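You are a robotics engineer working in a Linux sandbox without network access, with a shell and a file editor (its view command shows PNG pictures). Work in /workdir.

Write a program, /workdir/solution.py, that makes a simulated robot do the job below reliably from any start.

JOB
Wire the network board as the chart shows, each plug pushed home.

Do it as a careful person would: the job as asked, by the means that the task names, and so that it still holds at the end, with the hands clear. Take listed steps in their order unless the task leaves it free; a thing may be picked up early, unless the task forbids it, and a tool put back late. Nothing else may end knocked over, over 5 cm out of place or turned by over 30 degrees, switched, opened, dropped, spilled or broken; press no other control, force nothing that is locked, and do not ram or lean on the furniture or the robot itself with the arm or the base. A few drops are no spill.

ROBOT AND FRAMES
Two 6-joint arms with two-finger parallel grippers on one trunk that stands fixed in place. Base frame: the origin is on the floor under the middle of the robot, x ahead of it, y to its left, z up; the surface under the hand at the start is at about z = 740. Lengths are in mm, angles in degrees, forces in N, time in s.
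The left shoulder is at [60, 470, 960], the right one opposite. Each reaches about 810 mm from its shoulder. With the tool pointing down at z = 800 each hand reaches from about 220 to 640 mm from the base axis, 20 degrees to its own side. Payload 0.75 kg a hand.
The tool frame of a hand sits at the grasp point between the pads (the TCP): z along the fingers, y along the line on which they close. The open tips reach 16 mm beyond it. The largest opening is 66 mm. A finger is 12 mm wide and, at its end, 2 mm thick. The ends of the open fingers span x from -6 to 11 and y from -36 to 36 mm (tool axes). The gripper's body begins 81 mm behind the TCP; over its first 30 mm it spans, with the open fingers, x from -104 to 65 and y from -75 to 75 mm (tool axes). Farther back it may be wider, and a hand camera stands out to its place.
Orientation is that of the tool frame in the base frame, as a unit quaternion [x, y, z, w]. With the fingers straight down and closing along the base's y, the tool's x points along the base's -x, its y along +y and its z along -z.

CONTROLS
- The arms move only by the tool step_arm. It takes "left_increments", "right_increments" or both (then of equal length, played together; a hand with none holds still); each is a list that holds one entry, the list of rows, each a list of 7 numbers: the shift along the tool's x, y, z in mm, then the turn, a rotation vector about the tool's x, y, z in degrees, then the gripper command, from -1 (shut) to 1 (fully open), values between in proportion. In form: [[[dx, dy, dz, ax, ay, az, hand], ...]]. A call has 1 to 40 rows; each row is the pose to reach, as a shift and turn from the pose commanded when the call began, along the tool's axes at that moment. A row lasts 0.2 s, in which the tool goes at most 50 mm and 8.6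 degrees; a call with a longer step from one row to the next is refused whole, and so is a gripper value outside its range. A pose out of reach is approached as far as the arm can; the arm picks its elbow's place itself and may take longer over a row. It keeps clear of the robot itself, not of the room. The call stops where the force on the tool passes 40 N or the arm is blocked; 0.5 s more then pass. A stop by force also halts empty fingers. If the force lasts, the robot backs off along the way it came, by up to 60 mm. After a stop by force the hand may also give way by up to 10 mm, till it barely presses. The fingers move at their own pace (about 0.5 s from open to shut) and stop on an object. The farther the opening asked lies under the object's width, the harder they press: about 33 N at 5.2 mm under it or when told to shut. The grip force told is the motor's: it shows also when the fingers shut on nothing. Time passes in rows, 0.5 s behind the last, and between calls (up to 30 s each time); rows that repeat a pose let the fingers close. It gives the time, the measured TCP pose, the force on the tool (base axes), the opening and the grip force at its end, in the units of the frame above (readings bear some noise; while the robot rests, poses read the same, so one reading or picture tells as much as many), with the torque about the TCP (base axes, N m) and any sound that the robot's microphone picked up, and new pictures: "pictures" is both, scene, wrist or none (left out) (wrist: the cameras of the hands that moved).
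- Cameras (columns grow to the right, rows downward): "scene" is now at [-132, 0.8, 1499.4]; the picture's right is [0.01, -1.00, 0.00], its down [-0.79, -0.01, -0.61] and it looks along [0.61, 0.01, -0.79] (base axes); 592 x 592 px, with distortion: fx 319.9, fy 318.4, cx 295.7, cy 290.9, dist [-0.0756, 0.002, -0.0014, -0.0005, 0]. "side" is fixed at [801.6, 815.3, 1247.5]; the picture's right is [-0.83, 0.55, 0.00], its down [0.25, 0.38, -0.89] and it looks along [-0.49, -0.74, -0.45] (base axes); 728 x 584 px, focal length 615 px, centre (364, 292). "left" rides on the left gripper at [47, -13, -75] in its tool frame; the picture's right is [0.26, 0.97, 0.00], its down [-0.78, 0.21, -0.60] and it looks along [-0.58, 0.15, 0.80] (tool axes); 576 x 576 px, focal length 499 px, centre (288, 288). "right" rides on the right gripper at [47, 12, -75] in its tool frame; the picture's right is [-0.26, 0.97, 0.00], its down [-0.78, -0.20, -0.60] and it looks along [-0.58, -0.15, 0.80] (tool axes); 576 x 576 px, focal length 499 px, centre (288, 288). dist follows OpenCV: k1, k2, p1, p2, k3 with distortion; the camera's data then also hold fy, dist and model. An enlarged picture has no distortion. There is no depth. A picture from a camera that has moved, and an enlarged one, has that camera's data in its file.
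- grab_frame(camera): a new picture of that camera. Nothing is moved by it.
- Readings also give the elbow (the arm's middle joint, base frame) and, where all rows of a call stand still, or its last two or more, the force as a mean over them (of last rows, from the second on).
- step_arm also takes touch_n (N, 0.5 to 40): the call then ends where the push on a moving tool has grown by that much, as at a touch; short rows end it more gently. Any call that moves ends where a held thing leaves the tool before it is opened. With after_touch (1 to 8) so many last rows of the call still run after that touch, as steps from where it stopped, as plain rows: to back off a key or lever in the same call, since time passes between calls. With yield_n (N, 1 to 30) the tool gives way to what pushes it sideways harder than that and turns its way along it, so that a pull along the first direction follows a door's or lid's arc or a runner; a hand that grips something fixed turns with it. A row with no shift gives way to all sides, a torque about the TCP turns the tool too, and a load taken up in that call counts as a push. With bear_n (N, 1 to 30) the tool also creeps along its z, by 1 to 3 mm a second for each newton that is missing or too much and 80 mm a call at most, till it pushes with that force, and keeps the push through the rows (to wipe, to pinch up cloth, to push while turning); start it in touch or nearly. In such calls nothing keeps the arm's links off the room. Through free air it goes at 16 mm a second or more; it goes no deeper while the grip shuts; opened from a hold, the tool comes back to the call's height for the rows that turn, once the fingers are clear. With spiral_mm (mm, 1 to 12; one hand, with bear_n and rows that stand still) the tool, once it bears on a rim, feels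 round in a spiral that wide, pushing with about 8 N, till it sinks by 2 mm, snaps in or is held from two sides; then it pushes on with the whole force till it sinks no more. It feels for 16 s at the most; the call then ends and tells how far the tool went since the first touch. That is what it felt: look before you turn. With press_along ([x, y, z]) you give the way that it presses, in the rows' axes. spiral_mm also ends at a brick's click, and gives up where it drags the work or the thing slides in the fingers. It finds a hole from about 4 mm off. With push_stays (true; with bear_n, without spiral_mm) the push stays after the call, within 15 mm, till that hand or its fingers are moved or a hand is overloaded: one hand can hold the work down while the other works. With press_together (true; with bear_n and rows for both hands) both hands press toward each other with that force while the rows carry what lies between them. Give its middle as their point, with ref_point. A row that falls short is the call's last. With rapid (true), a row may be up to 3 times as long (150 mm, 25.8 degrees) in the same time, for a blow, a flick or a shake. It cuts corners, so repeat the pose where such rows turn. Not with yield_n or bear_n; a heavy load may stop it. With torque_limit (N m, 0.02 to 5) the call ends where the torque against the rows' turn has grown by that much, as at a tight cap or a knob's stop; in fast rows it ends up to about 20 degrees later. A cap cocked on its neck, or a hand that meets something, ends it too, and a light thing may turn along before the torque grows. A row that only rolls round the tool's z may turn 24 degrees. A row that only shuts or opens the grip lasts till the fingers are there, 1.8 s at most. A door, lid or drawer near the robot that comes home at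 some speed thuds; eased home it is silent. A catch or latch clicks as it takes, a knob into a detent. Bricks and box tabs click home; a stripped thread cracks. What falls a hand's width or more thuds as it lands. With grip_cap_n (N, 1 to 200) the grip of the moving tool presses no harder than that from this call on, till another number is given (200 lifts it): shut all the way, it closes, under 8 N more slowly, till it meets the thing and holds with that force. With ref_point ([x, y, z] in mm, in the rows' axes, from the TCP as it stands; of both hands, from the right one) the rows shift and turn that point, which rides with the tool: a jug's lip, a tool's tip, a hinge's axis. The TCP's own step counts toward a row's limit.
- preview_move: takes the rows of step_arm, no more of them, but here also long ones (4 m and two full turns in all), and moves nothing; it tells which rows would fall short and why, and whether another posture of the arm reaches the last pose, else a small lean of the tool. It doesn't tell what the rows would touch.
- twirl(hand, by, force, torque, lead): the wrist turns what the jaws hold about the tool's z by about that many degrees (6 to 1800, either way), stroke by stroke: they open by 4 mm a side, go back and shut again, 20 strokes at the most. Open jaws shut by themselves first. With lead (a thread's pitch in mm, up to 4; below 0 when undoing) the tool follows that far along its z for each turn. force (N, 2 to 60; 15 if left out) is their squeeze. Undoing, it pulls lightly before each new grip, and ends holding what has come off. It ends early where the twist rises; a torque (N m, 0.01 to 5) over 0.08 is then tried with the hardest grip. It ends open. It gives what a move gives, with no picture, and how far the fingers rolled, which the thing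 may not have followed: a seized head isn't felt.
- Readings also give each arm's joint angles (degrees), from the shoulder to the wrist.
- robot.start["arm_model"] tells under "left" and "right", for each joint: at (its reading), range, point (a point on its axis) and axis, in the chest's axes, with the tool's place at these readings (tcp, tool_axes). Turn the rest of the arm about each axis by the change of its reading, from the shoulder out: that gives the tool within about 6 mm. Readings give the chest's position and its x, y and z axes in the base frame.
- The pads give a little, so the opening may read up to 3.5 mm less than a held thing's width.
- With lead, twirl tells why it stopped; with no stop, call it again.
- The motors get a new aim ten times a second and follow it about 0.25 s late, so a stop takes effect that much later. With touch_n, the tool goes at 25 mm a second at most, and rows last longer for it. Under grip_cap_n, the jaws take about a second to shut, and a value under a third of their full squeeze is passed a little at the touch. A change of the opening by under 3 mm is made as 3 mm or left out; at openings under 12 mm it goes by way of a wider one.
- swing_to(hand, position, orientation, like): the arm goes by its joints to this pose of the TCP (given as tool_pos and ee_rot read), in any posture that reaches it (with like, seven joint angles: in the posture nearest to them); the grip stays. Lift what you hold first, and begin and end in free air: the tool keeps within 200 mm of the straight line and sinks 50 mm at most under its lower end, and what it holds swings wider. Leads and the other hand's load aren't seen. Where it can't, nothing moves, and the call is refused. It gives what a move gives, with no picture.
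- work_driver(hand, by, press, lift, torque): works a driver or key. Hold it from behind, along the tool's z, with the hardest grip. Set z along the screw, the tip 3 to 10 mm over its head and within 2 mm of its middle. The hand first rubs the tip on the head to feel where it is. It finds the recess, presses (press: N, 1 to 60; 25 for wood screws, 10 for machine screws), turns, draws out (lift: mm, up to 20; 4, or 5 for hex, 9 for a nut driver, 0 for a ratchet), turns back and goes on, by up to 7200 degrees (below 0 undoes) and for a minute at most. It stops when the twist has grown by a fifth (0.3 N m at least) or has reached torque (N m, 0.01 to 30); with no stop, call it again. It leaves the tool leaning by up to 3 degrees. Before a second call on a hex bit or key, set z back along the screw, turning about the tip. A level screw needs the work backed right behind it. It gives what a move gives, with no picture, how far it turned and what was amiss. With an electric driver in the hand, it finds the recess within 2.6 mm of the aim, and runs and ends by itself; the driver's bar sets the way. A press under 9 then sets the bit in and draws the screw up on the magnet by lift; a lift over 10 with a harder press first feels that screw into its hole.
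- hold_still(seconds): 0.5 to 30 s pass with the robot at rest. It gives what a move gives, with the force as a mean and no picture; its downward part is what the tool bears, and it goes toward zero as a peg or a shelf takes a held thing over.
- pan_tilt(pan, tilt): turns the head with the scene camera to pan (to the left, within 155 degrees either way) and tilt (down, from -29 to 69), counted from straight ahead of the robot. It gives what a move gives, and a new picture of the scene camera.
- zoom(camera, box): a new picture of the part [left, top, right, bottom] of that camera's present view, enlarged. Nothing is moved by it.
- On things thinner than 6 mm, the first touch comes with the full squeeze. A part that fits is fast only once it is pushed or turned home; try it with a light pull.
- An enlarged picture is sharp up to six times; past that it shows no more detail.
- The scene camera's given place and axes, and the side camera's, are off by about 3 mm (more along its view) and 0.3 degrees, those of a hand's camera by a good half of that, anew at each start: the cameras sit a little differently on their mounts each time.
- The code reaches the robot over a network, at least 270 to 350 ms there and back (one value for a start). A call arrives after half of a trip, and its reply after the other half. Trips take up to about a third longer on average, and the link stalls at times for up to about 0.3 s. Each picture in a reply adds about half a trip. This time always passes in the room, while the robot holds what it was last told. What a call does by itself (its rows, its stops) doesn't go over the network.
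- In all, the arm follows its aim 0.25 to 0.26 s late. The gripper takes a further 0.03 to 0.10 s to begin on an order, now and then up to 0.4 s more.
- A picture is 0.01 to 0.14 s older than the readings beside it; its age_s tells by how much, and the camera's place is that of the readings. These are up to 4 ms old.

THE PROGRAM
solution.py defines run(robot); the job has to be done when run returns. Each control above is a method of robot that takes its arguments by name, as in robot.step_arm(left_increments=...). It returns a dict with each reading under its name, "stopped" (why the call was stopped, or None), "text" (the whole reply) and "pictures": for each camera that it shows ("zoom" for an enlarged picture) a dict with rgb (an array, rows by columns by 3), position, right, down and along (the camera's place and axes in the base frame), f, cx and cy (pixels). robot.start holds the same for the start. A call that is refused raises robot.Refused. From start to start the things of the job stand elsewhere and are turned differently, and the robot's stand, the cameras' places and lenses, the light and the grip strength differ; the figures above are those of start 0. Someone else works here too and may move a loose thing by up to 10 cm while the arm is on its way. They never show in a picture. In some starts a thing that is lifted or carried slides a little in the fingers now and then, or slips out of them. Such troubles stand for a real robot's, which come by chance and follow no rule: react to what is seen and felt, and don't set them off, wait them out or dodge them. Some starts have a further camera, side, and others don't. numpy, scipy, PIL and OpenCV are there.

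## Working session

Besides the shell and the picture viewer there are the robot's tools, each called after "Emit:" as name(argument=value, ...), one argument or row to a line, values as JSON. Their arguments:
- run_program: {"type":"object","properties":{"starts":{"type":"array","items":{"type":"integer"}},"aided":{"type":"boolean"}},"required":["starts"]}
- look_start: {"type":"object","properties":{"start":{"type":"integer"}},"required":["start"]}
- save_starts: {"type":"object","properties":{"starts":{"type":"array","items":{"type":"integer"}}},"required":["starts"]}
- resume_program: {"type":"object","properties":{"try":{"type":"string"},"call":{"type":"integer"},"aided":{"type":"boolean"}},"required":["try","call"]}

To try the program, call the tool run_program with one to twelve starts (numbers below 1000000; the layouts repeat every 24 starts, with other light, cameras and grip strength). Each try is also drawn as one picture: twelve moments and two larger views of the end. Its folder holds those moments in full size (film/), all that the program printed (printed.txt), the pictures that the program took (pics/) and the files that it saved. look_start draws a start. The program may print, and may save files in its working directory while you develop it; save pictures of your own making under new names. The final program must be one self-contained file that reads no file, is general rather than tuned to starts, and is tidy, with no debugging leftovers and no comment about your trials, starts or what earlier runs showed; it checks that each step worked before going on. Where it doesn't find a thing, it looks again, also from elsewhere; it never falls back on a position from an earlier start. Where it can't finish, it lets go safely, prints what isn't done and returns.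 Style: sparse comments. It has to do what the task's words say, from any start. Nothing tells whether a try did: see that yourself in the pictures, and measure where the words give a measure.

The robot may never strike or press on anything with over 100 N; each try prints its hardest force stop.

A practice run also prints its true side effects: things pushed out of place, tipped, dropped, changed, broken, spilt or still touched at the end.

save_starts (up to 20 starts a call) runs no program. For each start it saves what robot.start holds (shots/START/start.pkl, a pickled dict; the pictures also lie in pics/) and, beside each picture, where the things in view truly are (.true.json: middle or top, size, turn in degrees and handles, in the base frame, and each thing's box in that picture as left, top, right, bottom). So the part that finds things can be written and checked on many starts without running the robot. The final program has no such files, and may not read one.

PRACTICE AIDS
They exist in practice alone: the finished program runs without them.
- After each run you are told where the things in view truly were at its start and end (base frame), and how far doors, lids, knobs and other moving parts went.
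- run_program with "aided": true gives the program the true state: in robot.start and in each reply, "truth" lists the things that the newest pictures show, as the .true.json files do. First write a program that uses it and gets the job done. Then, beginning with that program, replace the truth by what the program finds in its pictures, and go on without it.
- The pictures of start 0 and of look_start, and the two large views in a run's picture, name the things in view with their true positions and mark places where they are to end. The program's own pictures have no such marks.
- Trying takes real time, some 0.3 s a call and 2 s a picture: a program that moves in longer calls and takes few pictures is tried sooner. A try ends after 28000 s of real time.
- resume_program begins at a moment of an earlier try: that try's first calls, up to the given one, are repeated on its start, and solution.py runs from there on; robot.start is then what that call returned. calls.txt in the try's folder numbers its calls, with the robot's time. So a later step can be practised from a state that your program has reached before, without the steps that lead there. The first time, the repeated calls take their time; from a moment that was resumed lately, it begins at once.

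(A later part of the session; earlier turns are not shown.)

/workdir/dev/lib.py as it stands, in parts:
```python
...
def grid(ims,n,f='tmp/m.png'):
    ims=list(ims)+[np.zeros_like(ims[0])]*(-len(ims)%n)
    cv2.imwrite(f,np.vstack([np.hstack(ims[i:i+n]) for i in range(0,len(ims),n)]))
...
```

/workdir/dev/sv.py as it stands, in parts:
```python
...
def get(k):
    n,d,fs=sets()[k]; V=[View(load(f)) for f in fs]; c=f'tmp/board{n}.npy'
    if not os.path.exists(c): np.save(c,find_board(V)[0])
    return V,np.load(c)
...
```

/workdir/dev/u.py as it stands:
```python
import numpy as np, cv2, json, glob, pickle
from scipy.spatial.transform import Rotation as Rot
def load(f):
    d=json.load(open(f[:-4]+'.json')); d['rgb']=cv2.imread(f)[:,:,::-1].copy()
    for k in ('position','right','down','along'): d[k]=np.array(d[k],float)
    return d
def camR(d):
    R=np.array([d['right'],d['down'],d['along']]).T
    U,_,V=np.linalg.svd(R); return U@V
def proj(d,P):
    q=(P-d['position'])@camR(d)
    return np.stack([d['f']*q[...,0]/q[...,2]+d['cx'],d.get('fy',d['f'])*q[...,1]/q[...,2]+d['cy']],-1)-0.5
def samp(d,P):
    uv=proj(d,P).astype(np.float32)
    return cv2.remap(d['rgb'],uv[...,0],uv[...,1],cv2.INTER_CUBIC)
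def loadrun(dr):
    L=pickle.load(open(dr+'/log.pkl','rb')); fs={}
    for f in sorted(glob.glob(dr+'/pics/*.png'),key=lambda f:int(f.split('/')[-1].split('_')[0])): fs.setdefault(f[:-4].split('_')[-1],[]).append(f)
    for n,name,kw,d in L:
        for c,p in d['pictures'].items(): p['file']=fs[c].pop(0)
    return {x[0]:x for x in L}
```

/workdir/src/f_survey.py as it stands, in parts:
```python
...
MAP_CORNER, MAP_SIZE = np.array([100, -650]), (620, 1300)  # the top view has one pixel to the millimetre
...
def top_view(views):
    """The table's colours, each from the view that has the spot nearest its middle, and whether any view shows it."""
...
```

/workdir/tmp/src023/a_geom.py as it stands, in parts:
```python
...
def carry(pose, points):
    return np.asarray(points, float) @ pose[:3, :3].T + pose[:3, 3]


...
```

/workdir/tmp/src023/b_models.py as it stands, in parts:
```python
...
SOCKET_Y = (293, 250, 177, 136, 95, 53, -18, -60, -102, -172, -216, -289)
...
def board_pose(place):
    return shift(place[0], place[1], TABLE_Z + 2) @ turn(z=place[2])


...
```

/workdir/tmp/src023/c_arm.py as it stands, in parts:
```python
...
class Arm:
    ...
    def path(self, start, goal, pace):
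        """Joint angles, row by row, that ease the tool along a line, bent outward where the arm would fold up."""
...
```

```bash
cd /workdir; cat src/b_models.py | sed -n 60,141p; cat tmp/st.py; cat tmp/lg; cat tmp/rg; cat tmp/svs.py; cat dev/rec.py
```

```text
    best = int(np.argmax([score for score, _ in found]))
    across, down = np.degrees(found[best][1] / view.focal)
    return turn(-down, across) @ tries[best]


# ---------------------------------------------------------------- the fingers

FINGER = np.array([(12.85, 13.24, -9.0), (8.47, 0.14, 16.11), (-1.65, -0.13, 15.42), (-14.16, 3.38, -19.0)])


def finger_outlines(opening):
    return [(side, (FINGER + (0, opening / 2, 0)) * (1, side, 1)) for side in (1, -1)]


def finger_edges(opening):
    return Edges([row for side, line in finger_outlines(opening) for start, end in zip(line, line[1:])
                  for row in edge_line(start, end, 1.5, -side, 1)])


def hide_fingers(view, tool, opening):
    for _, line in finger_outlines(opening):
        outer, back, front, inner = view.project(carry(tool, line))
        view.hide([back + 3000 * unit(outer - back), back, front, front + 3000 * unit(inner - front)])


# ---------------------------------------------------------------- the plugs
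# Plug frame: origin in the middle of the shoulder where the nose leaves the body, x along the nose, z up.

def ring(x, radius):
    return [(x, radius * np.cos(t), radius * np.sin(t)) for t in np.arange(40) * np.pi / 20]


def oblong(x, half_y, half_z):
    return [(x, a * half_y, b * half_z) for a in (1, -1) for b in (1, -1)]


def rounded_box(length, half_y, half_z, radius):
    octant = unit(np.array([(a, b, 4.0 - a - b) for a in range(5) for b in range(5 - a)]))
    corner = np.array([length / 2, half_y, half_z]) + radius * (octant - 1)
    return np.concatenate([corner * (a, b, c) for a in (1, -1) for b in (1, -1) for c in (1, -1)]) - (length / 2, 0, 0)


NOSE, BODY, BOOT = range(3)


class Shape:
    """A plug as three convex solids, one behind the other."""

    def __init__(self, nose, body, boot):
        self.solids = [np.array(solid, float) for solid in (nose, body, boot)]
        self.nose = self.solids[NOSE][:, 0].max()
        self.body, self.tail = -self.solids[BODY][:, 0].min(), -self.solids[BOOT][:, 0].min()
        self.width, self.height = 2 * self.solids[BODY][:, 1:].max(0)

    def hulls(self, view, in_camera):
        for solid in self.solids:
            pixels = np.float32(view.pixels(carry(in_camera, solid)))
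            order = cv2.convexHull(pixels, returnPoints=False)[:, 0]
            yield solid[order], pixels[order]

    def edges(self, view, in_camera):
        """The visible outlines of the three solids."""
        hulls = list(self.hulls(view, in_camera))
        from_behind = inverse(in_camera)[0, 3] < 0
        hidden_by = ((BODY,), (BOOT,), (BODY,)) if from_behind else ((), (NOSE, BOOT), (BODY,))
        rows = []
        for part, (corners, pixels) in enumerate(hulls):
            sides = np.roll(corners, -1, 0) - corners
            ends = np.r_[0, np.cumsum(norm(np.roll(pixels, -1, 0) - pixels))]
            places = np.interp(np.arange(2, min(ends[-1], 1500), 4.0), ends, np.arange(len(ends)))
            side = places.astype(int)
            points = corners[side] + sides[side] * (places - side)[:, None]
            for point, tangent, pixel in zip(points, unit(sides[side]), view.pixels(carry(in_camera, points)).tolist()):
                if all(cv2.pointPolygonTest(hulls[other][1], pixel, True) < -2 for other in hidden_by[part]):
                    rows.append([*point, *tangent, 0, 1, part])
        return Edges(rows)


NETWORK = Shape(oblong(0, 4, 6.1) + oblong(10, 4, 6.1) + oblong(12, 3.2, 5.2), rounded_box(24, 6.5, 7.5, 1.6),
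                ring(-24, 4.3) + ring(-36, 2.8))
POWER = Shape(ring(0, 2.75) + ring(7.7, 2.75) + ring(9.5, 1.65), ring(0, 5.45) + ring(-23.4, 5.45),
              ring(-23.4, 4.45) + ring(-35.8, 2.4))
"""st.py RUN... : one short entry per step with the board's shift and setbacks"""
import sys,re,numpy as np
for r in sys.argv[1:]:
    out=[];last=None;f=0
    for l in open(f'runs/{r}/log.txt'):
        m=re.match(r'\[(\d+) \d+s\] +(.*)',l)
        if not m: continue
        n,t=m.groups()
        if t.startswith('====='):
            w=t.split(); out.append(f"| {n}:{w[1]}{w[2]}"+(w[4][0].upper() if w[2]=='plug' else '')); f=0
        elif t.startswith('push '): f=t.split()[1]
        elif 'heard' in t: out.append(f's{f}' if 'snap' in t else t[3:30])
        elif t.startswith('SETBACK'): out.append('!'+t[8:].replace('the ','')[:26])
        elif t.startswith('board seen'):
            p=np.array(re.findall(r'-?\d+\.?\d*',t)[:4],float)
            if last is not None and (abs(p-last)[:3]>(2.5,2.5,.6)).any(): out.append('B(%.0f,%.0f,%.1f)'%tuple((p-last)[:3]))
            last=p
    print('##',r,' '.join(out))
#!/bin/bash
# lg RUN [grep pattern]
grep -v "^ \|^$" /workdir/runs/$1/log.txt | grep -E -- "${2:-.}" | sed 's/\[ */[/g; s/\. /.0 /g; s/-0\.0/0/g; s/; the commanded pose.*//; s/(the readings.*//' | tr -s ' ' | cut -c1-${3:-190}
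#!/bin/bash
# rg RUN from to [pattern] [width]
/workdir/tmp/lg $1 "${4:-.}" ${5:-170} | awk -F'[[ ]' -v a=$2 -v b=$3 '$2>=a && $2<=b' | sed 's/\.0\([] ]\)/\1/g; s/ [0-9]*s\]/]/'
import sys,glob,cv2,numpy as np
fs=sorted(glob.glob('runs/%s/sv*.jpg'%sys.argv[1])); a=int(sys.argv[2]) if len(sys.argv)>2 else 0; b=int(sys.argv[3]) if len(sys.argv)>3 else 9999; k=float(sys.argv[4]) if len(sys.argv)>4 else .53
ims=[]
for f in fs:
    if a<=int(f[-8:-4])<=b:
        im=cv2.resize(cv2.imread(f)[:400],None,fx=k,fy=k,interpolation=cv2.INTER_AREA); cv2.putText(im,f[-8:-4],(4,16),0,.55,(0,0,255),2); ims.append(im)
n=min(len(ims),int(1700/ims[0].shape[1])); ims+=[ims[0]*0]*(-len(ims)%n); cv2.imwrite('tmp/m.png',np.vstack([np.hstack(ims[i:i+n]) for i in range(0,len(ims),n)]))


import pickle, time, traceback
np.set_printoptions(suppress=True, linewidth=200, precision=2, legacy='1.25')
class Rec:
    def __init__(s, robot):
        s.r = robot; s.log = []; s.start = robot.start; s.Refused = robot.Refused; s.n = 0; s.truth = robot.start.get('truth'); s.notes = []
        s.keep('start', {}, robot.start)
    def keep(s, name, kw, r):
        d = {k: v for k, v in r.items() if k != 'pictures'}
        d['pictures'] = {c: {k: v for k, v in p.items() if k != 'rgb'} for c, p in (r.get('pictures') or {}).items()}
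        s.log.append((s.n, name, kw, d))
        if r.get('truth'): s.truth = r['truth']
        if 'time_s' in r: s.t = r['time_s']
    def __getattr__(s, name):
        f = getattr(s.r, name)
        def g(**kw):
            s.n += 1
            r = f(**kw)
            s.keep(name, kw, r)
            for l in r['text'].split('\n'):
                if 'time_s' in r and not l.startswith(('time_s', 'left_', 'right_', 'chest', 'head pan', 'left joints allow', 'right joints allow', 'stops so far')): log('  >>', l)
            return r
        return g
def log(*a):
    print(f'[{REC.n} {REC.t:.0f}s]', *[round(float(x), 2) if isinstance(x, (float, np.floating)) else x for x in a], file=LOGF, flush=True)
def ypr(P): return np.r_[P[:3, 3], Rotation.from_matrix(P[:3, :3]).as_euler('ZYX', degrees=True)].round(1)
def note(tag, **kw):
    REC.notes.append((REC.n, tag, kw))
_main = globals().get('main') or run
def run(robot):
    global REC, LOGF
    REC = Rec(robot); LOGF = open('log.txt', 'w'); t = time.time()
    try: _main(REC)
    except Exception: log(traceback.format_exc()); print(traceback.format_exc()[-600:])
    finally:
        pickle.dump(REC.log, open('log.pkl', 'wb')); pickle.dump(REC.notes, open('notes.pkl', 'wb')); log('real', time.time() - t, 'cpu', time.process_time())
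def paint(C, leads, k=.6):
    im = np.ascontiguousarray((C.colours[:, :, ::-1] * 190 * (.6 + .4 * C.seen[..., None])).clip(0, 255).astype(np.uint8)); px = lambda p: np.int32(np.rint((np.asarray(p)[..., :2] - MAP_CORNER)[..., ::-1]))
    for l, c in zip(leads[::-1], [(0, 0, 255), (255, 255, 0), (255, 0, 255)] * 2):
        for q in px(l[0].cable)[::2]: cv2.circle(im, q.tolist(), 2, c, -1)
        for p in l: cv2.arrowedLine(im, px(carry(p.pose, (10, 0, 0))).tolist(), px(carry(p.pose, (35, 0, 0))).tolist(), c, 2, tipLength=.4)
    return cv2.resize(im[50:500, 110:1150][::-1, ::-1], None, fx=k, fy=k, interpolation=cv2.INTER_AREA)
def debug_survey(job):
    cv2.imwrite('sv%04d.jpg' % REC.n, paint(job.chart, job.leads, 1))
    log('survey', sorted(job.seated), sorted(job.snapped ^ set(job.seated)), ' | '.join('%s c%.0f ' % (l[0].colour[:3], l[0].cost) + ' '.join('%d,%d,%d' % (*p.middle[:2], p.yaw) if p.socket is None else '#%d' % p.socket for p in l) for l in job.leads))
    r = job.rig; note('job', state=r.state.copy(), cover=r.cover.copy(), mounts=[a.mount for a in r.arms], cmd=[a.command for a in r.arms], grip=[a.grip for a in r.arms], snapped=set(job.snapped), entered=set(job.entered), place=job.place, wire=job.wire)
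```

```bash
cd /workdir && python tmp/st.py 023_start51 023_start56 023_start58 023_start50
```

```text
## 023_start51 | 17:7plugR s8 | 58:3tow | 87:3plugL s14 | 134:11tow | 163:5plugL s14 | 230:11plugR s14 | 294:9tow | 321:4plugL s14 | 388:4look | 401:9plugR !fingers do not hold plug's | 448:9plugR !socket is not seen | 523:9pull | 545:9plugR s14 | 586:2plugL s12 | 658:1plugL s12 | 695:6plugR s8 | 734:0tow | 761:0plugL s12 | 804:10plugR s12 | 855:8plugR s12
## 023_start56 | 17:7plugR s8 | 57:3tow | 84:3plugL s8 | 126:11tow | 158:5plugL s12 | 223:5look | 236:11tow | 266:11plugR s12 | 332:9tow | 361:4plugL s14 | 403:9plugR !fingers do not hold plug's | 446:9plugR !plug is not seen in finger | 505:9pull | 533:9plugR !plug does not lie as it wa | 542:9drag !fingers missed cable | 554:9pull !plug does not lie as it wa | 563:9tow !plug does not lie as it wa | 572:9plugR !plug does not lie as it wa | 581:9drag !fingers missed cable | 593:9tow | 621:9pull | 644:9plugR !a pose was out of reach | 691:9drag !fingers missed cable
## 023_start58 | 17:7plugR s12 | 70:3tow | 100:3plugL s14 | 142:11tow | 171:5plugL s12 | 236:11plugR s14 | 301:9tow | 329:4plugL s14 | 369:9plugR !other hand missed plug's n | 410:9plugR !plug does not lie as it wa | 421:9drag !fingers missed cable | 433:9pull !plug does not lie as it wa | 442:9plugR !fingers do not hold plug's | 485:9pull !fingers missed cable | 502:9drag !fingers missed cable | 514:9pull !fingers missed cable | 532:9tow | 554:9drag !fingers missed cable | 566:9plugR s12 | 628:2plugL s14 | 698:1plugL s14 | 771:6plugR s8 | 813:0tow | 840:0plugL s8 | 884:8plugL s8 | 921:10tow !lead has caught on somethi
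## 023_start50 | 17:7plugR s8 | 58:3tow | 83:3plugL s14 | 126:11tow | 157:5plugL s12 | 198:11plugR s12 | 238:9pull | 264:4plugL s14 | 309:4look | 322:9plugR s12 | 389:2plugL s12 | 459:1plugL s14 | 497:6plugR s8 | 539:0tow | 563:0plugL s12 | 608:10plugR s12 | 647:8look | 660:8plugR s14
```

```bash
cd /workdir && tmp/rg 023_start56 403 505 . 200 | grep -v "locate" ; echo; tmp/rg 023_start51 401 450 . 200 | grep -v locate; cat dev/show.py
```

```text
[403] board seen [503.44 43.13 -4.36] 0.72 [506.96 46.07 -3.86]
[403] survey [3, 4, 5, 7, 11] [] blu c-4 412,378,105 448,391,110 | yel c22 #4 311,-127,-75 | bla c1 241,-129,85 280,-134,85 | bla c12 444,-191,115 410,-209,115
[403] ===== 9 plug in right -7.82 0 [314 -139 -75.] [9, 'right', 30, 0, 1]
[404] wide 0.57 0.91 [311.4 -140.3 750.8 -78.4 -0.6 5.9] [310.6 -144.2 750.4 -81.2 -12.6 165.9]
[410] shut 11.9 [0.1 -1 1.4 0.4 -0.1 0 ] [310.3 -142.1 752 -80.7 -11 167.6]
[419] rolled -0.1 90.1 [0]
[423] nose 9.7 [0.3 -0.6 0.7 0.2 -0.4 0.2] [44.26 26.66 90.3 33.69 54.63 -83.46] [55.15 41.45 112.46 -16.54 -66.46 6.95]
[430] regrip 0 [0.6 -1.3 0.2 -0.1 -0.2 0.1] [54.17 41.39 112.64 -15.76 -66.16 96.67]
[434] regrip 0 [0 -0.4 0.3 -0.4 -0.2 -0.1] [54.08 41.45 112.51 -15.77 -66.27 96.64]
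[435] SETBACK the fingers do not hold the plug's body
[446] board seen [503.35 43.14 -4.34] 0.72 [506.96 46.07 -3.86]
[446] survey [3, 4, 5, 7, 11] [] blu c-5 412,378,105 448,391,110 | yel c20 #4 291,50,59 | bla c2 241,-129,85 280,-133,85 | bla c10 444,-191,115 413,-210,110
[446] ===== 9 plug in right -7.12 1 [297 60 60.] [9, 'right', 20, 0, 1]
[453] shut 13.7 [2.2 1.5 0.8 -0.1 0.4 -0.5] [294.1 59.6 750.7 64.9 -11.7 7.5]
[463] rolled 89.91 0.09 [90]
[467] nose 10.4 [1.1 -2.4 0.1 -0.3 -0.1 0.1] [48.22 28.19 84.58 19.71 59.16 -70.4 ] [54.39 39.39 114.44 -17.9 -65.52 7.92]
[473] regrip 14 [-0.3 0.6 -0.2 -0.1 0 0 ] [54.39 39.27 114.75 -17.76 -65.54 8.02]
[482] first sight 0.52
[484] >> stopped in row 6 (left hand): the force on the tool changed by as much as was asked
[484] brace [-1.39 2.71 0.91] [46.7 44.86 75.77] [37.54 51.93 55.63 -0.22 53.42 0.04]
[485] board 0.47 0 0 [-43 -0.9 20 0 0.1 -0.1] [-43.1 -1 19.8 0 0.1 -0.1]
[486] SETBACK the plug is not seen in the fingers
[490] rest at [368 -45 747 0 0 0.]
[505] board seen [503.43 43.26 -4.35] 0.73 [507.06 45.91 -3.84]
[505] survey [3, 4, 5, 7, 11] [] blu c-4 412,378,105 448,391,110 | yel c15 #4 361,-45,70 | bla c3 241,-129,85 280,-133,85 | bla c10 444,-191,115 414,-212,110
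[505] ===== 9 pull -1.31 0 [365 -34 70.] ['right', 40, 0, 'right']
[505] rest at [344 -135 747 70 0 0.]

[401] survey [3, 4, 5, 7, 11] [] blu c-5 455,400,90 410,407,95 | yel c29 #4 185,44,-165 | bla c-2 283,-208,115 245,-226,115 | bla c-3 356,-145,90 320,-150,90
[401] ===== 9 plug in right -2.77 0 [173 41 -165.] [9, 'right', 40, -24, 1]
[403] wide 0.52 0.73 [173 41.5 740.4 -167.6 4.3 -7.5] [177.1 41.8 741.2 -178 17.4 -7.3]
[411] shut 12 [-0.1 -0.7 -0.1 -0.1 0 -0.2] [175 41.7 740.7 -178.8 11.9 85.4]
[422] rolled 0.18 89.82 [0]
[424] nose 12 [1 0 0.6 -0.1 0.1 -0.3] [41.16 25.9 94.45 47.12 53.75 -96.19] [56 41.01 113.12 -14.81 -63.49 6.55]
[431] regrip 0 [2.6 -1.6 -1.7 0.2 0.2 0.4] [55.69 41.8 113.37 -17.05 -62.81 97.03]
[436] regrip 0 [6.3 -2.8 0.8 0 0.8 -0.1] [55.23 41.76 113.18 -16.88 -63.28 97.21]
[437] SETBACK the fingers do not hold the plug's body
[448] board seen [508.16 57.96 2.64] 0.78 [506 55.97 2.53]
[448] survey [3, 4, 5, 7, 11] [] blu c-5 455,400,90 410,407,95 | yel c24 #4 258,9,115 | bla c-3 283,-208,115 246,-224,115 | bla c-3 356,-145,90 320,-150,90
[448] ===== 9 plug in right -8 1 [253 20 115.] [9, 'right', 30, 0, 1]
[449] wide 0.48 0.63 [247.7 23.9 750 113.3 -1.2 35.2] [246.5 24.8 748.5 115.8 13.2 32.2]
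"""show.py RUN call... : wrist pictures with the fitted models of those calls"""
from lib import *
def show(dr,calls,k=.7,ncol=4):
    L=loadrun(dr); N=pickle.load(open(dr+'/notes.pkl','rb')); ims=[]
    for c in calls:
        for side,p in L[c][3]['pictures'].items():
            v=View(load(p['file'])); items=[]; n=[x for x in N if x[0]==c and x[1] in('locate','ins')]
            if n:
                _,tag,d=n[-1]; v.pose=d['cam'] if tag=='ins' else d['cams'][-1]; S=NETWORK if d['net'] else POWER
                items=[(carry(d['plug'],S.edges(v,inverse(v.pose)@d['plug']).points),(0,0,255))]
                if tag=='ins': items.append((carry(d['board'],BOARD.points[BOARD.weight>0]),(0,255,0)))
            im=cv2.resize(draw(v,items,k=1,im=255*(v.rgb/255)**.7),(int(576*k),)*2,interpolation=cv2.INTER_AREA); cv2.putText(im,f'{c} {side}',(5,18),0,.6,(255,0,255),2); ims.append(im)
    return ims
if __name__=='__main__':
    ims=[];k=.7;a=sys.argv[1:]
    if a[0][:2]=='k=': k=float(a.pop(0)[2:])
    for x in a:
        if x.isdigit(): ims+=show(dr,[int(x)],k)
        else: dr='runs/'+x
    grid(ims,min(len(ims),int(1650/576/k)))
```

```bash
cd /workdir && python tmp/svs.py 023_start56 320 545 .53
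```

```text
(no output)
```

View /workdir/tmp/m.png

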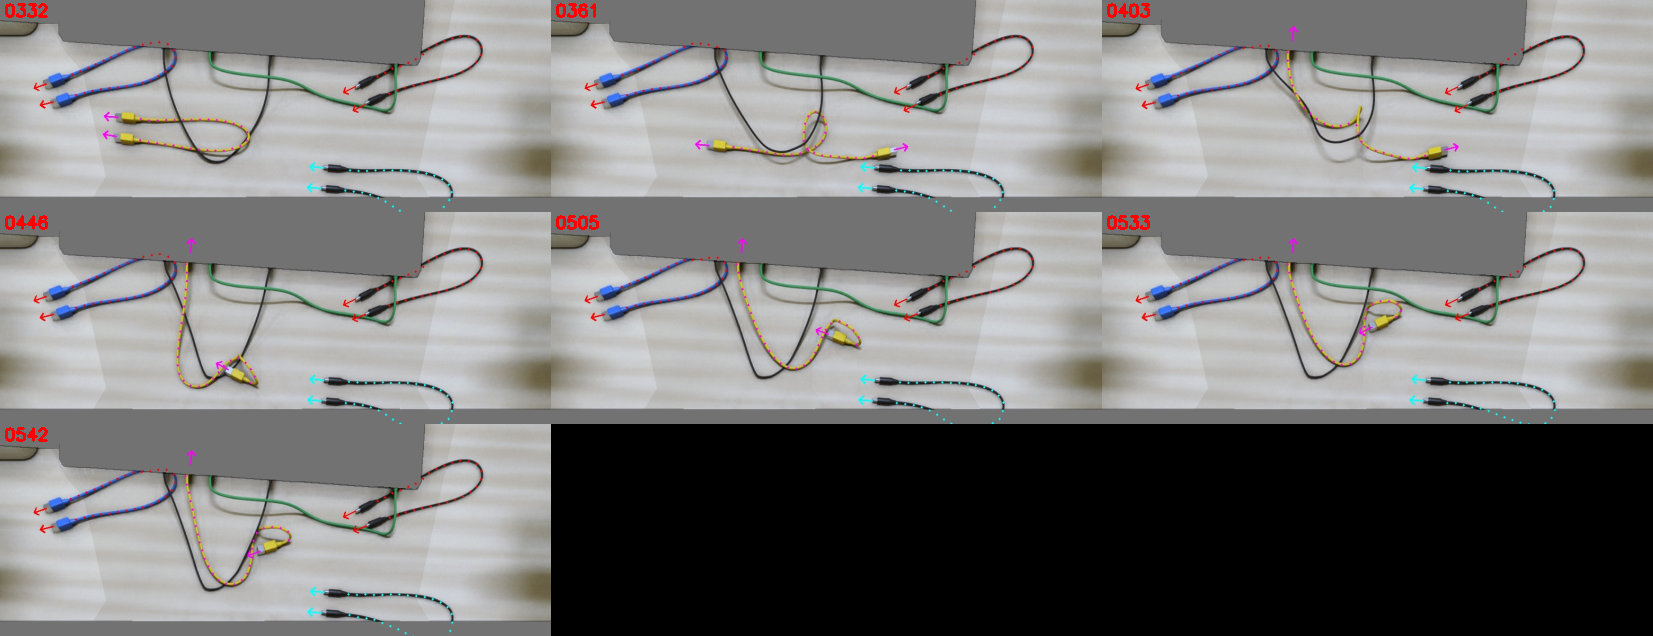

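```bash
cd /workdir && for r in runs/023_*; do echo -n "${r:9} "; grep -E "\] (nose|regrip) " $r/log.txt | awk '{printf "%s%s ", ($3=="nose"?"|":""), $4}'; echo; done; python dev/show.py k=.55 023_start56 419 428 429 433 023_start51 422 429 430 023_start56 485 486 453
```

```text
start50 |7.0 13.8 |6.8 13.8 
start51 |6.8 13.9 |6.8 13.9 |6.8 13.9 |12.0 0.0 0.0 |10.6 13.9 |6.8 13.9 
start52 |10.6 13.7 |6.8 13.9 |10.4 13.9 |10.6 13.9 |6.8 13.9 |6.8 13.9 
start54 |6.7 13.9 |10.5 13.9 |6.7 13.9 |10.5 13.9 
start56 |6.8 13.7 |10.4 14.0 |9.7 0.0 0.0 |10.4 14.0 |6.8 14.0 
start57 |10.5 13.9 |7.0 13.8 |10.7 13.8 
start58 |10.4 13.8 |6.8 14.0 |2.6 |9.4 0.0 0.0 |6.8 14.0 |6.8 13.8 |6.8 13.8 
start59 |6.7 13.9 |6.7 13.8 |10.6 13.8 |6.9 13.9 |6.7 13.8 
start62 |6.8 13.8 |6.8 13.8 |10.7 13.8 |6.8 13.8 |6.8 13.8 
start63 |10.5 13.8 |10.5 13.8 |6.9 13.8 |6.9 13.8 |6.9 13.8 
start65 |10.7 13.8 |7.0 13.8 |6.8 13.8 
start69 |10.6 13.8 |6.9 13.8 |6.9 13.8 |6.9 13.8 
```

View /workdir/tmp/m.png

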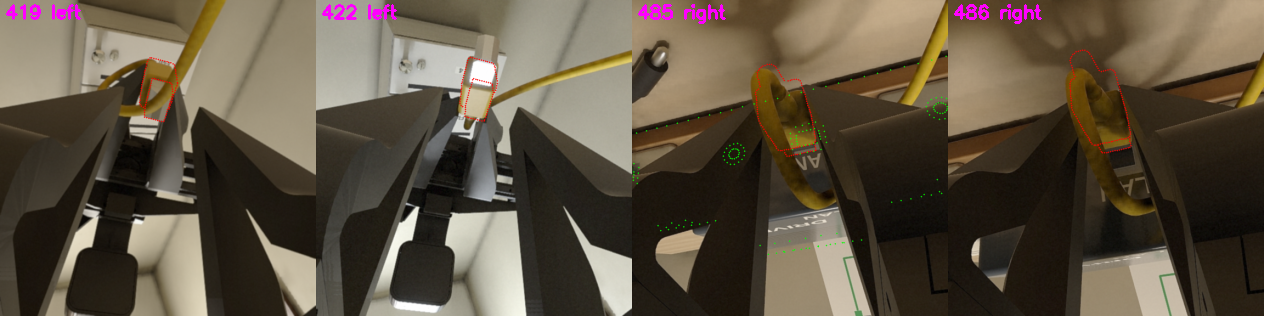

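```bash
cd /workdir
cat > tmp/svm.py <<'E'
"""svm.py scale RUN from to [RUN from to ...] : one row per run"""
import sys,glob,cv2,numpy as np
k=float(sys.argv[1]); A=sys.argv[2:]; ims=[]
for r,a,b in zip(A[::3],A[1::3],A[2::3]):
    for f in sorted(glob.glob('runs/%s/sv*.jpg'%r)):
        if int(a)<=int(f[-8:-4])<=int(b):
            im=cv2.resize(cv2.imread(f)[40:410,60:980],None,fx=k,fy=k,interpolation=cv2.INTER_AREA); cv2.putText(im,r[9:]+':'+f[-7:-4],(4,16),0,.55,(0,0,255),2); ims.append(im)
n=min(len(ims),int(1700/ims[0].shape[1])); ims+=[ims[0]*0]*(-len(ims)%n); cv2.imwrite('tmp/m.png',np.vstack([np.hstack(ims[i:i+n]) for i in range(0,len(ims),n)]))
E
python tmp/svm.py .45 023_start58 142 421 023_start51 134 448 023_start50 126 389
```

```text
(no output)
```

View /workdir/tmp/m.png

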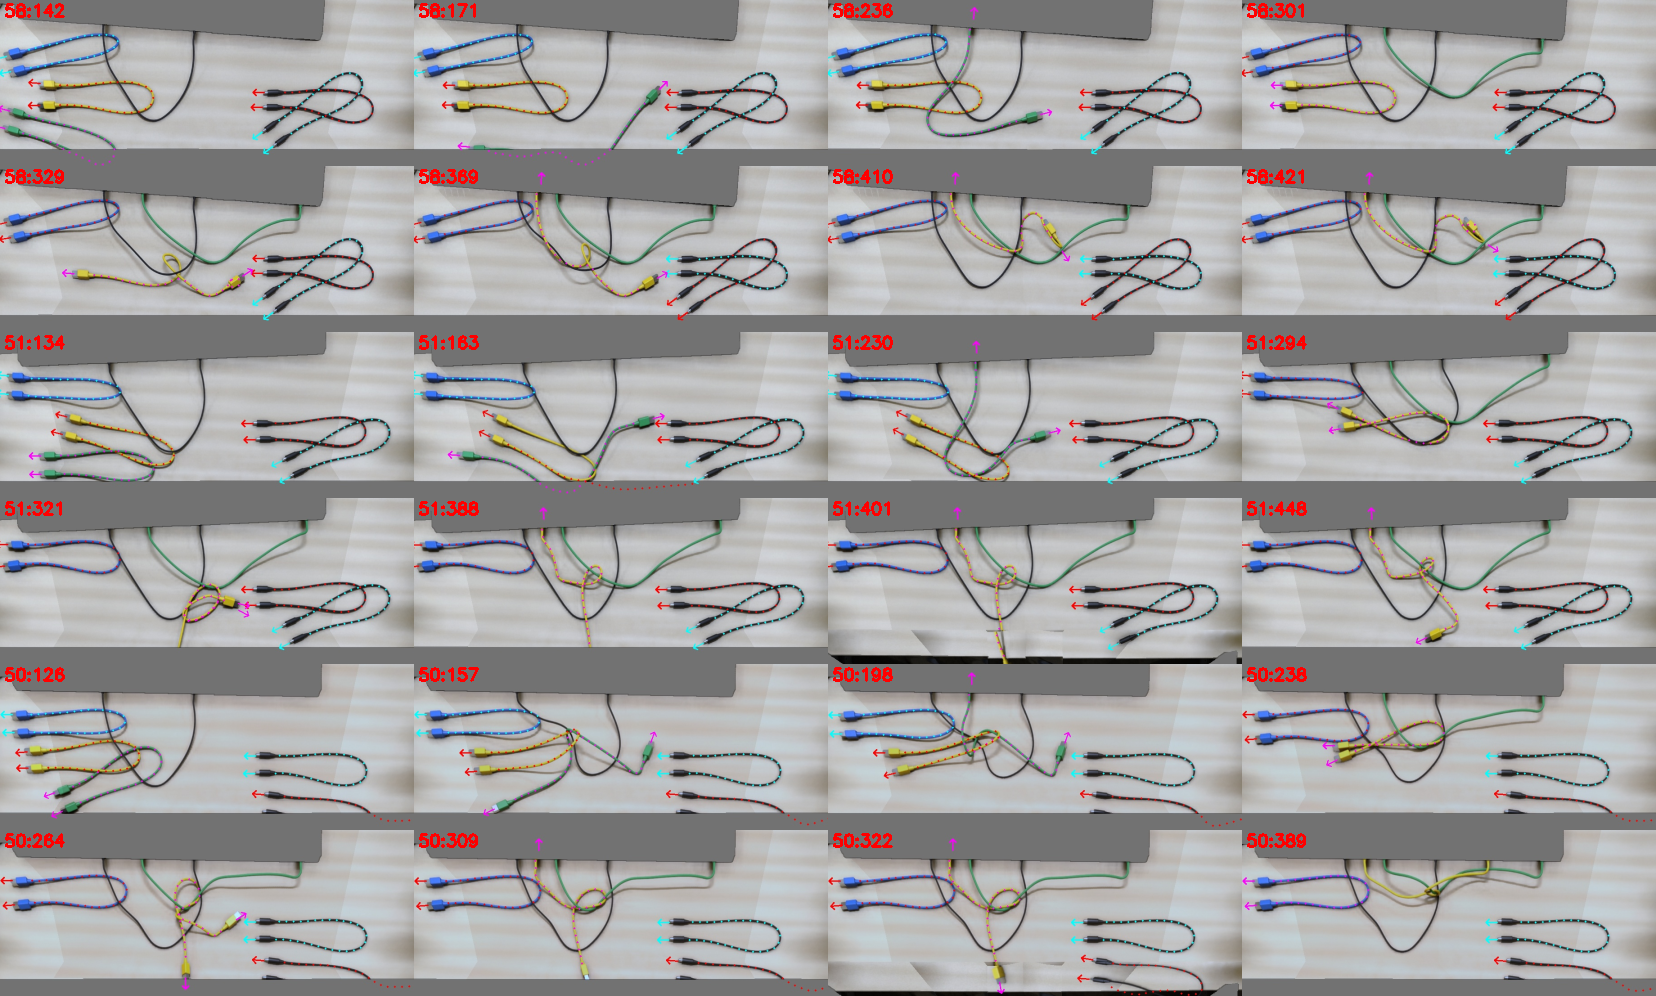

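```bash
cd /workdir
cat dev/sv.py; cat dev/lib.py | head -40
```

```text
from lib import *
import os
def sets():
    out=[]
    for d in sorted(glob.glob('runs/005_*')+glob.glob('runs/018_*'),key=lambda d:int(d.split('start')[1])%24):
        fs=sorted(glob.glob(d+'/pics/*zoom.png'))
        out.append((int(d.split('start')[1])%24,d,fs[:-1] if '005_s' in d else fs))
    return out
def get(k):
    n,d,fs=sets()[k]; V=[View(load(f)) for f in fs]; c=f'tmp/board{n}.npy'
    if not os.path.exists(c): np.save(c,find_board(V)[0])
    return V,np.load(c)
if __name__=='__main__':
    ims=[]
    for k in map(int,sys.argv[1:]):
        V,b=get(k); c,ok=colours_at(V,MAP_POINTS); ims.append(c[70:520,100:1200][::-1,::-1,::-1].clip(0,255).astype(np.uint8))
    grid([cv2.resize(i,None,fx=.5,fy=.5,interpolation=cv2.INTER_AREA) for i in ims],3)
def chart(k):
    V,b=get(k)
    for v in V: hide_blocks(v,np.eye(4),PLATE+[[0,0,0],[3,0,0]]); hide_blocks(v,board_pose(b),BOARD_BLOCKS)
    return Chart(V),b
def paint(C,leads,k=.6):
    im=np.ascontiguousarray(colours_at(C.views,MAP_POINTS)[0][:,:,::-1].clip(0,255).astype(np.uint8)); px=lambda p:np.int32(np.rint((np.asarray(p)[...,:2]-MAP_CORNER)[...,::-1]))
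    for l,c in zip(leads,[(0,0,255),(255,255,0),(255,0,255)]*2):
        if len(l[0].cable): cv2.polylines(im,[px(l[0].cable)],False,c,2)
        for p in l: cv2.arrowedLine(im,px(p.middle).tolist(),px(carry(p.pose,(25,0,0))).tolist(),c,2,tipLength=.4)
    return cv2.resize(im[70:480,110:1120][::-1,::-1],None,fx=k,fy=k,interpolation=cv2.INTER_AREA)
import sys,glob; sys.path[:0]=['/workdir/dev']
from u import *
for _f in sorted(glob.glob('/workdir/src/*.py')): exec(compile(open(_f).read(),_f,'exec'))
np.set_printoptions(suppress=True,linewidth=200,precision=2)
def tool(d,h): return rigid(Rot.from_quat(d[h+'_ee_rot']).as_matrix(),d[h+'_tool_pos'])
def draw(v,items,box=None,k=2,im=None):
    im=np.ascontiguousarray((v.rgb if im is None else im).clip(0,255).astype(np.uint8)[:,:,::-1]); x0,y0,x1,y1=box or (0,0,im.shape[1],im.shape[0])
    im=cv2.warpAffine(im,np.array([[k,0,(.5-x0)*k-.5],[0,k,(.5-y0)*k-.5]]),(int((x1-x0)*k),int((y1-y0)*k)),flags=cv2.INTER_CUBIC)
    for P,c in items:
        for q in v.project(P): cv2.circle(im,tuple(np.rint(((q+.5-[x0,y0])*k-.5).clip(-1e4,1e4)).astype(int).tolist()),1 if k>=1 else 0,c,-1)
    return im
def grid(ims,n,f='tmp/m.png'):
    ims=list(ims)+[np.zeros_like(ims[0])]*(-len(ims)%n)
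    cv2.imwrite(f,np.vstack([np.hstack(ims[i:i+n]) for i in range(0,len(ims),n)]))
def onplane(v,px,z):
    d=v.pose[:3,:3]@np.r_[(np.array(px,float)-v.centre)/v.focal,1]; return v.pose[:3,3]+d*(z-v.pose[2,3])/d[2]
log=note=debug_survey=lambda *a,**k:None
def ypr(P): return np.r_[P[:3, 3], Rotation.from_matrix(P[:3, :3]).as_euler('ZYX', degrees=True)].round(1)
```

```bash
cd /workdir && cat > tmp/l24.py <<'E'
import sys; sys.path[:0]=['/workdir/dev']
from sv import *
ims=[]
for k in range(24):
    V,b=get(k); c,_=top_view(V); im=np.ascontiguousarray((c[:,:,::-1]*190).clip(0,255).astype(np.uint8)); B=board_pose(b)
    px=lambda p:np.ascontiguousarray(np.int32(np.rint((np.asarray(p)[...,:2]-MAP_CORNER)[...,::-1])))
    for (a,z,r,col) in ((3,7,235,(0,0,255)),(0,6,195,(255,0,255)),(8,10,260,(0,120,255)),(4,9,215,(0,220,220)),(5,11,185,(0,200,0))):
        t=np.linspace(0,np.pi,25); ya,yz=SOCKET_Y[a],SOCKET_Y[z]
        for q in px(carry(B,np.c_[-r*np.sin(t),(ya+yz)/2+(ya-yz)/2*np.sign(np.cos(t))*np.abs(np.cos(t))**1.3,0*t])): cv2.circle(im,q.tolist(),2,col,-1)
    im=cv2.resize(im[60:460,160:1120][::-1,::-1],None,fx=.58,fy=.58,interpolation=cv2.INTER_AREA); cv2.putText(im,str(k),(4,16),0,.6,(0,0,255),2); ims.append(im)
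grid(ims[:12],3,'tmp/la.png'); grid(ims[12:],3,'tmp/lb.png')
E
python tmp/l24.py
```

```text
(no output)
```

View /workdir/tmp/la.png

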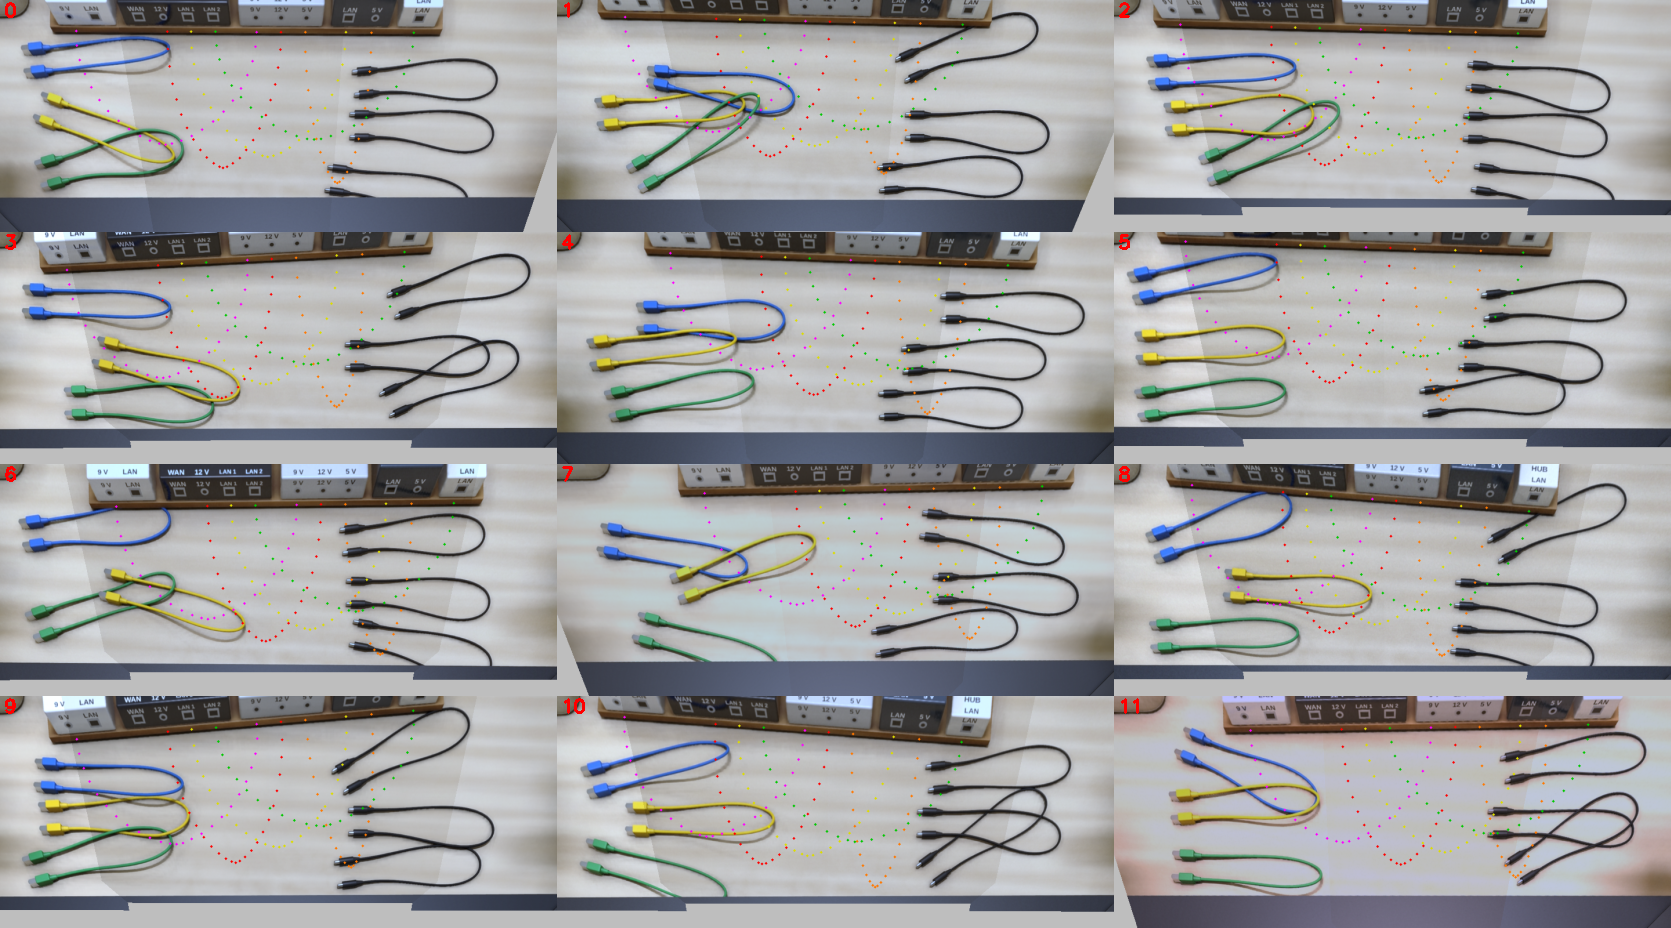

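View /workdir/tmp/lb.png

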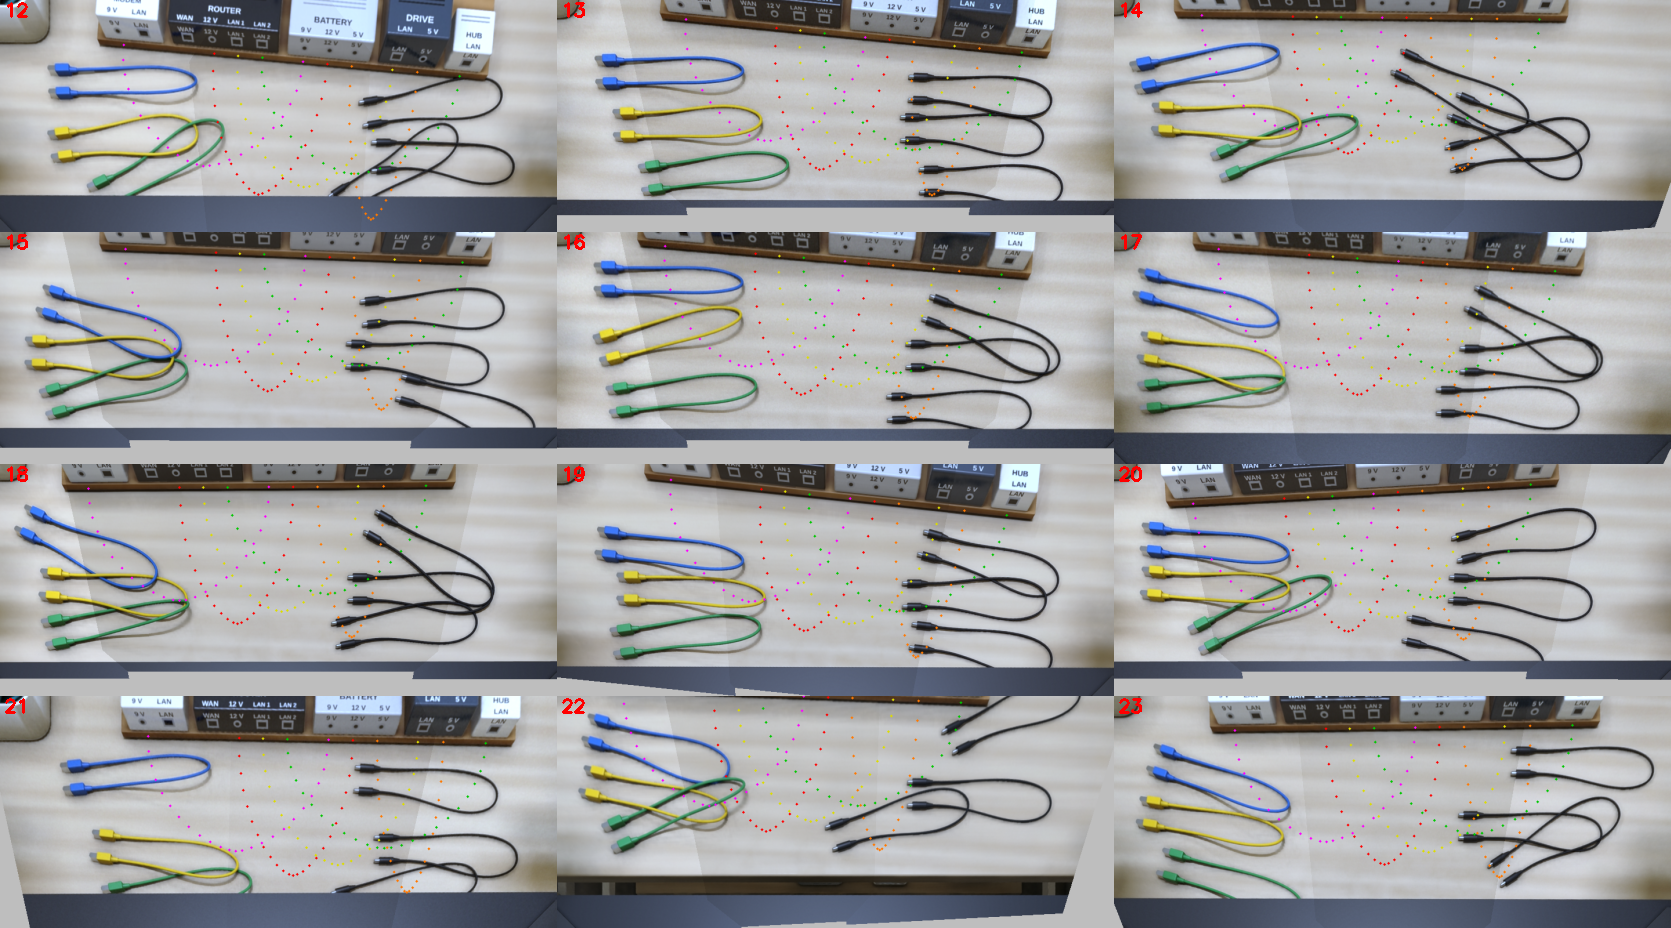

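```bash
cd /workdir
python tmp/st.py 023_start62 023_start65 023_start59 023_start69 023_start52 023_start57; python tmp/svm.py .45 023_start62 0 135 023_start65 0 140 023_start58 771 921 023_start59 640 830 023_start51 695 804
```

```text
## 023_start62 | 17:7plugR !socket is not seen | 57:7plugR s8 | 94:3tow | 118:3plugL s8 | 157:9tow | 189:4plugL s12 | 255:9plugR s14 | 318:11tow | 347:5plugL s12 | 411:11plugR s12 | 476:2plugL s12 | 547:1plugL s12 | 587:6plugR s8 | 626:0tow | 653:0plugL s12 | 698:10plugR s12 | 739:8plugR s12
## 023_start65 | 17:7plugR s8 | 57:3tow | 88:3plugL s12 | 128:11tow | 156:5look | 169:5plugL s12 | 234:11plugR s16 | 278:4pull !fingers missed cable | 296:4plugL s12 | 362:9plugR s12 | 406:2plugL s14 | 478:1plugL s14 | 518:6plugR s12 | 559:0tow | 583:0plugL s8 | 624:10plugR s12 | 664:8plugR s8
## 023_start59 | 17:7plugR s8 | 58:3tow | 92:3plugL s8 | 132:11tow | 162:5plugR s12 | 224:5look | 237:11plugR s14 | 286:9tow | 315:4plugL s14 | 381:9plugR s12 | 447:2plugL s12 | 512:1plugL s12 | 579:6plugR s12 | 620:0look | 633:0drag | 656:0tow | 686:0plugL s14 | 729:8look | 742:8tow !plug is not where it was s | 750:10plugR !lead has caught on somethi B(-1,-3,0.3) | 779:10drag | 798:8look | 810:10pull !lead has caught on somethi B(-6,-24,1.9) | 833:10drag !lead has caught on somethi B(-10,-9,2.4) | 857:8look | 870:8look | 883:8look | 896:8look | 908:8look | 921:8look | 934:8look | 947:8look | 960:8look | 973:8look | 986:8look | 999:8look | 1011:8look | 1024:8look | 1037:8look | 1050:8look | 1062:8look | 1075:8look | 1088:8look | 1101:8look | 1113:8look | 1126:8look | 1139:8look | 1152:8look | 1164:8look | 1177:8look | 1190:8look | 1203:8look | 1215:8look | 1228:8look | 1241:8look | 1254:8look | 1266:8look | 1279:8look | 1292:8look | 1305:8look | 1317:8look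 | 1330:8look | 1343:8look | 1356:8look | 1368:8look | 1381:8look | 1394:8look | 1407:8look | 1419:8look | 1432:8look
## 023_start69 | 17:7plugR s12 | 57:3plugR s12 | 99:9tow | 128:4plugL s12 | 193:9plugR s12 | 258:5look | 271:11tow | 302:5plugR s12 | 367:11drag !lead has caught on somethi B(-34,-66,7.3) | 394:11drag !cable offers no free place | 399:11plugR !a pose was out of reach | 467:11pull !plug does not lie as it wa | 480:5look | 492:5look | 505:11drag !fingers missed cable | 520:5look | 533:11drag !stopped (right hand): forc | 542:5look | 555:11drag !stopped (right hand): forc | 564:11plugR !there is no room for hand  | 572:11plugR !plug is not seen in finger B(-9,-6,-0.5) | 614:11pull | 639:11tow !plug does not lie as it wa
## 023_start52 | 17:7plugR s8 | 57:3tow | 81:3plugL s14 | 123:11tow | 151:5plugL s16 | 219:11plugR s12 | 287:4look | 300:9tow | 328:4plugL s12 | 394:9plugR s12 | 458:2plugL s12 | 525:1plugL s12 | 592:6plugR s8 | 632:0tow | 657:0plugL s12 | 700:8plugR s12 | 739:10pull B(-72,-112,8.8) | 770:10plugR !plug does not lie as it wa | 782:10plugR !plug is not seen in finger | 819:10tow | 842:10plugR s12
## 023_start57 | 17:7plugR s14 | 70:3tow | 93:3plugL s12 | 134:11tow | 163:5plugL s12 | 204:5look | 217:11plugR s12 | 280:4pull | 305:4plugL !stopped in row 2 (left han B(-136,135,-1.3) | 390:9tow !plug does not lie as it wa | 399:4look | 412:4look | 424:9drag !cable offers no free place | 429:9tow | 459:4look | 472:4look | 485:4plugL !plug does not lie as it wa | 494:4drag !fingers missed cable | 506:4tow | 527:4look | 540:4pull | 564:4drag !fingers missed cable | 576:4pull | 600:4plugL !stopped in row 7 (left han B(-0,3,-1.5) | 661:9pull | 689:4drag !fingers missed cable | 701:4tow | 724:4look | 737:4plugL !fingers do not hold plug's | 755:4pull | 779:4tow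 | 803:4plugL !stopped in row 5 (left han
```

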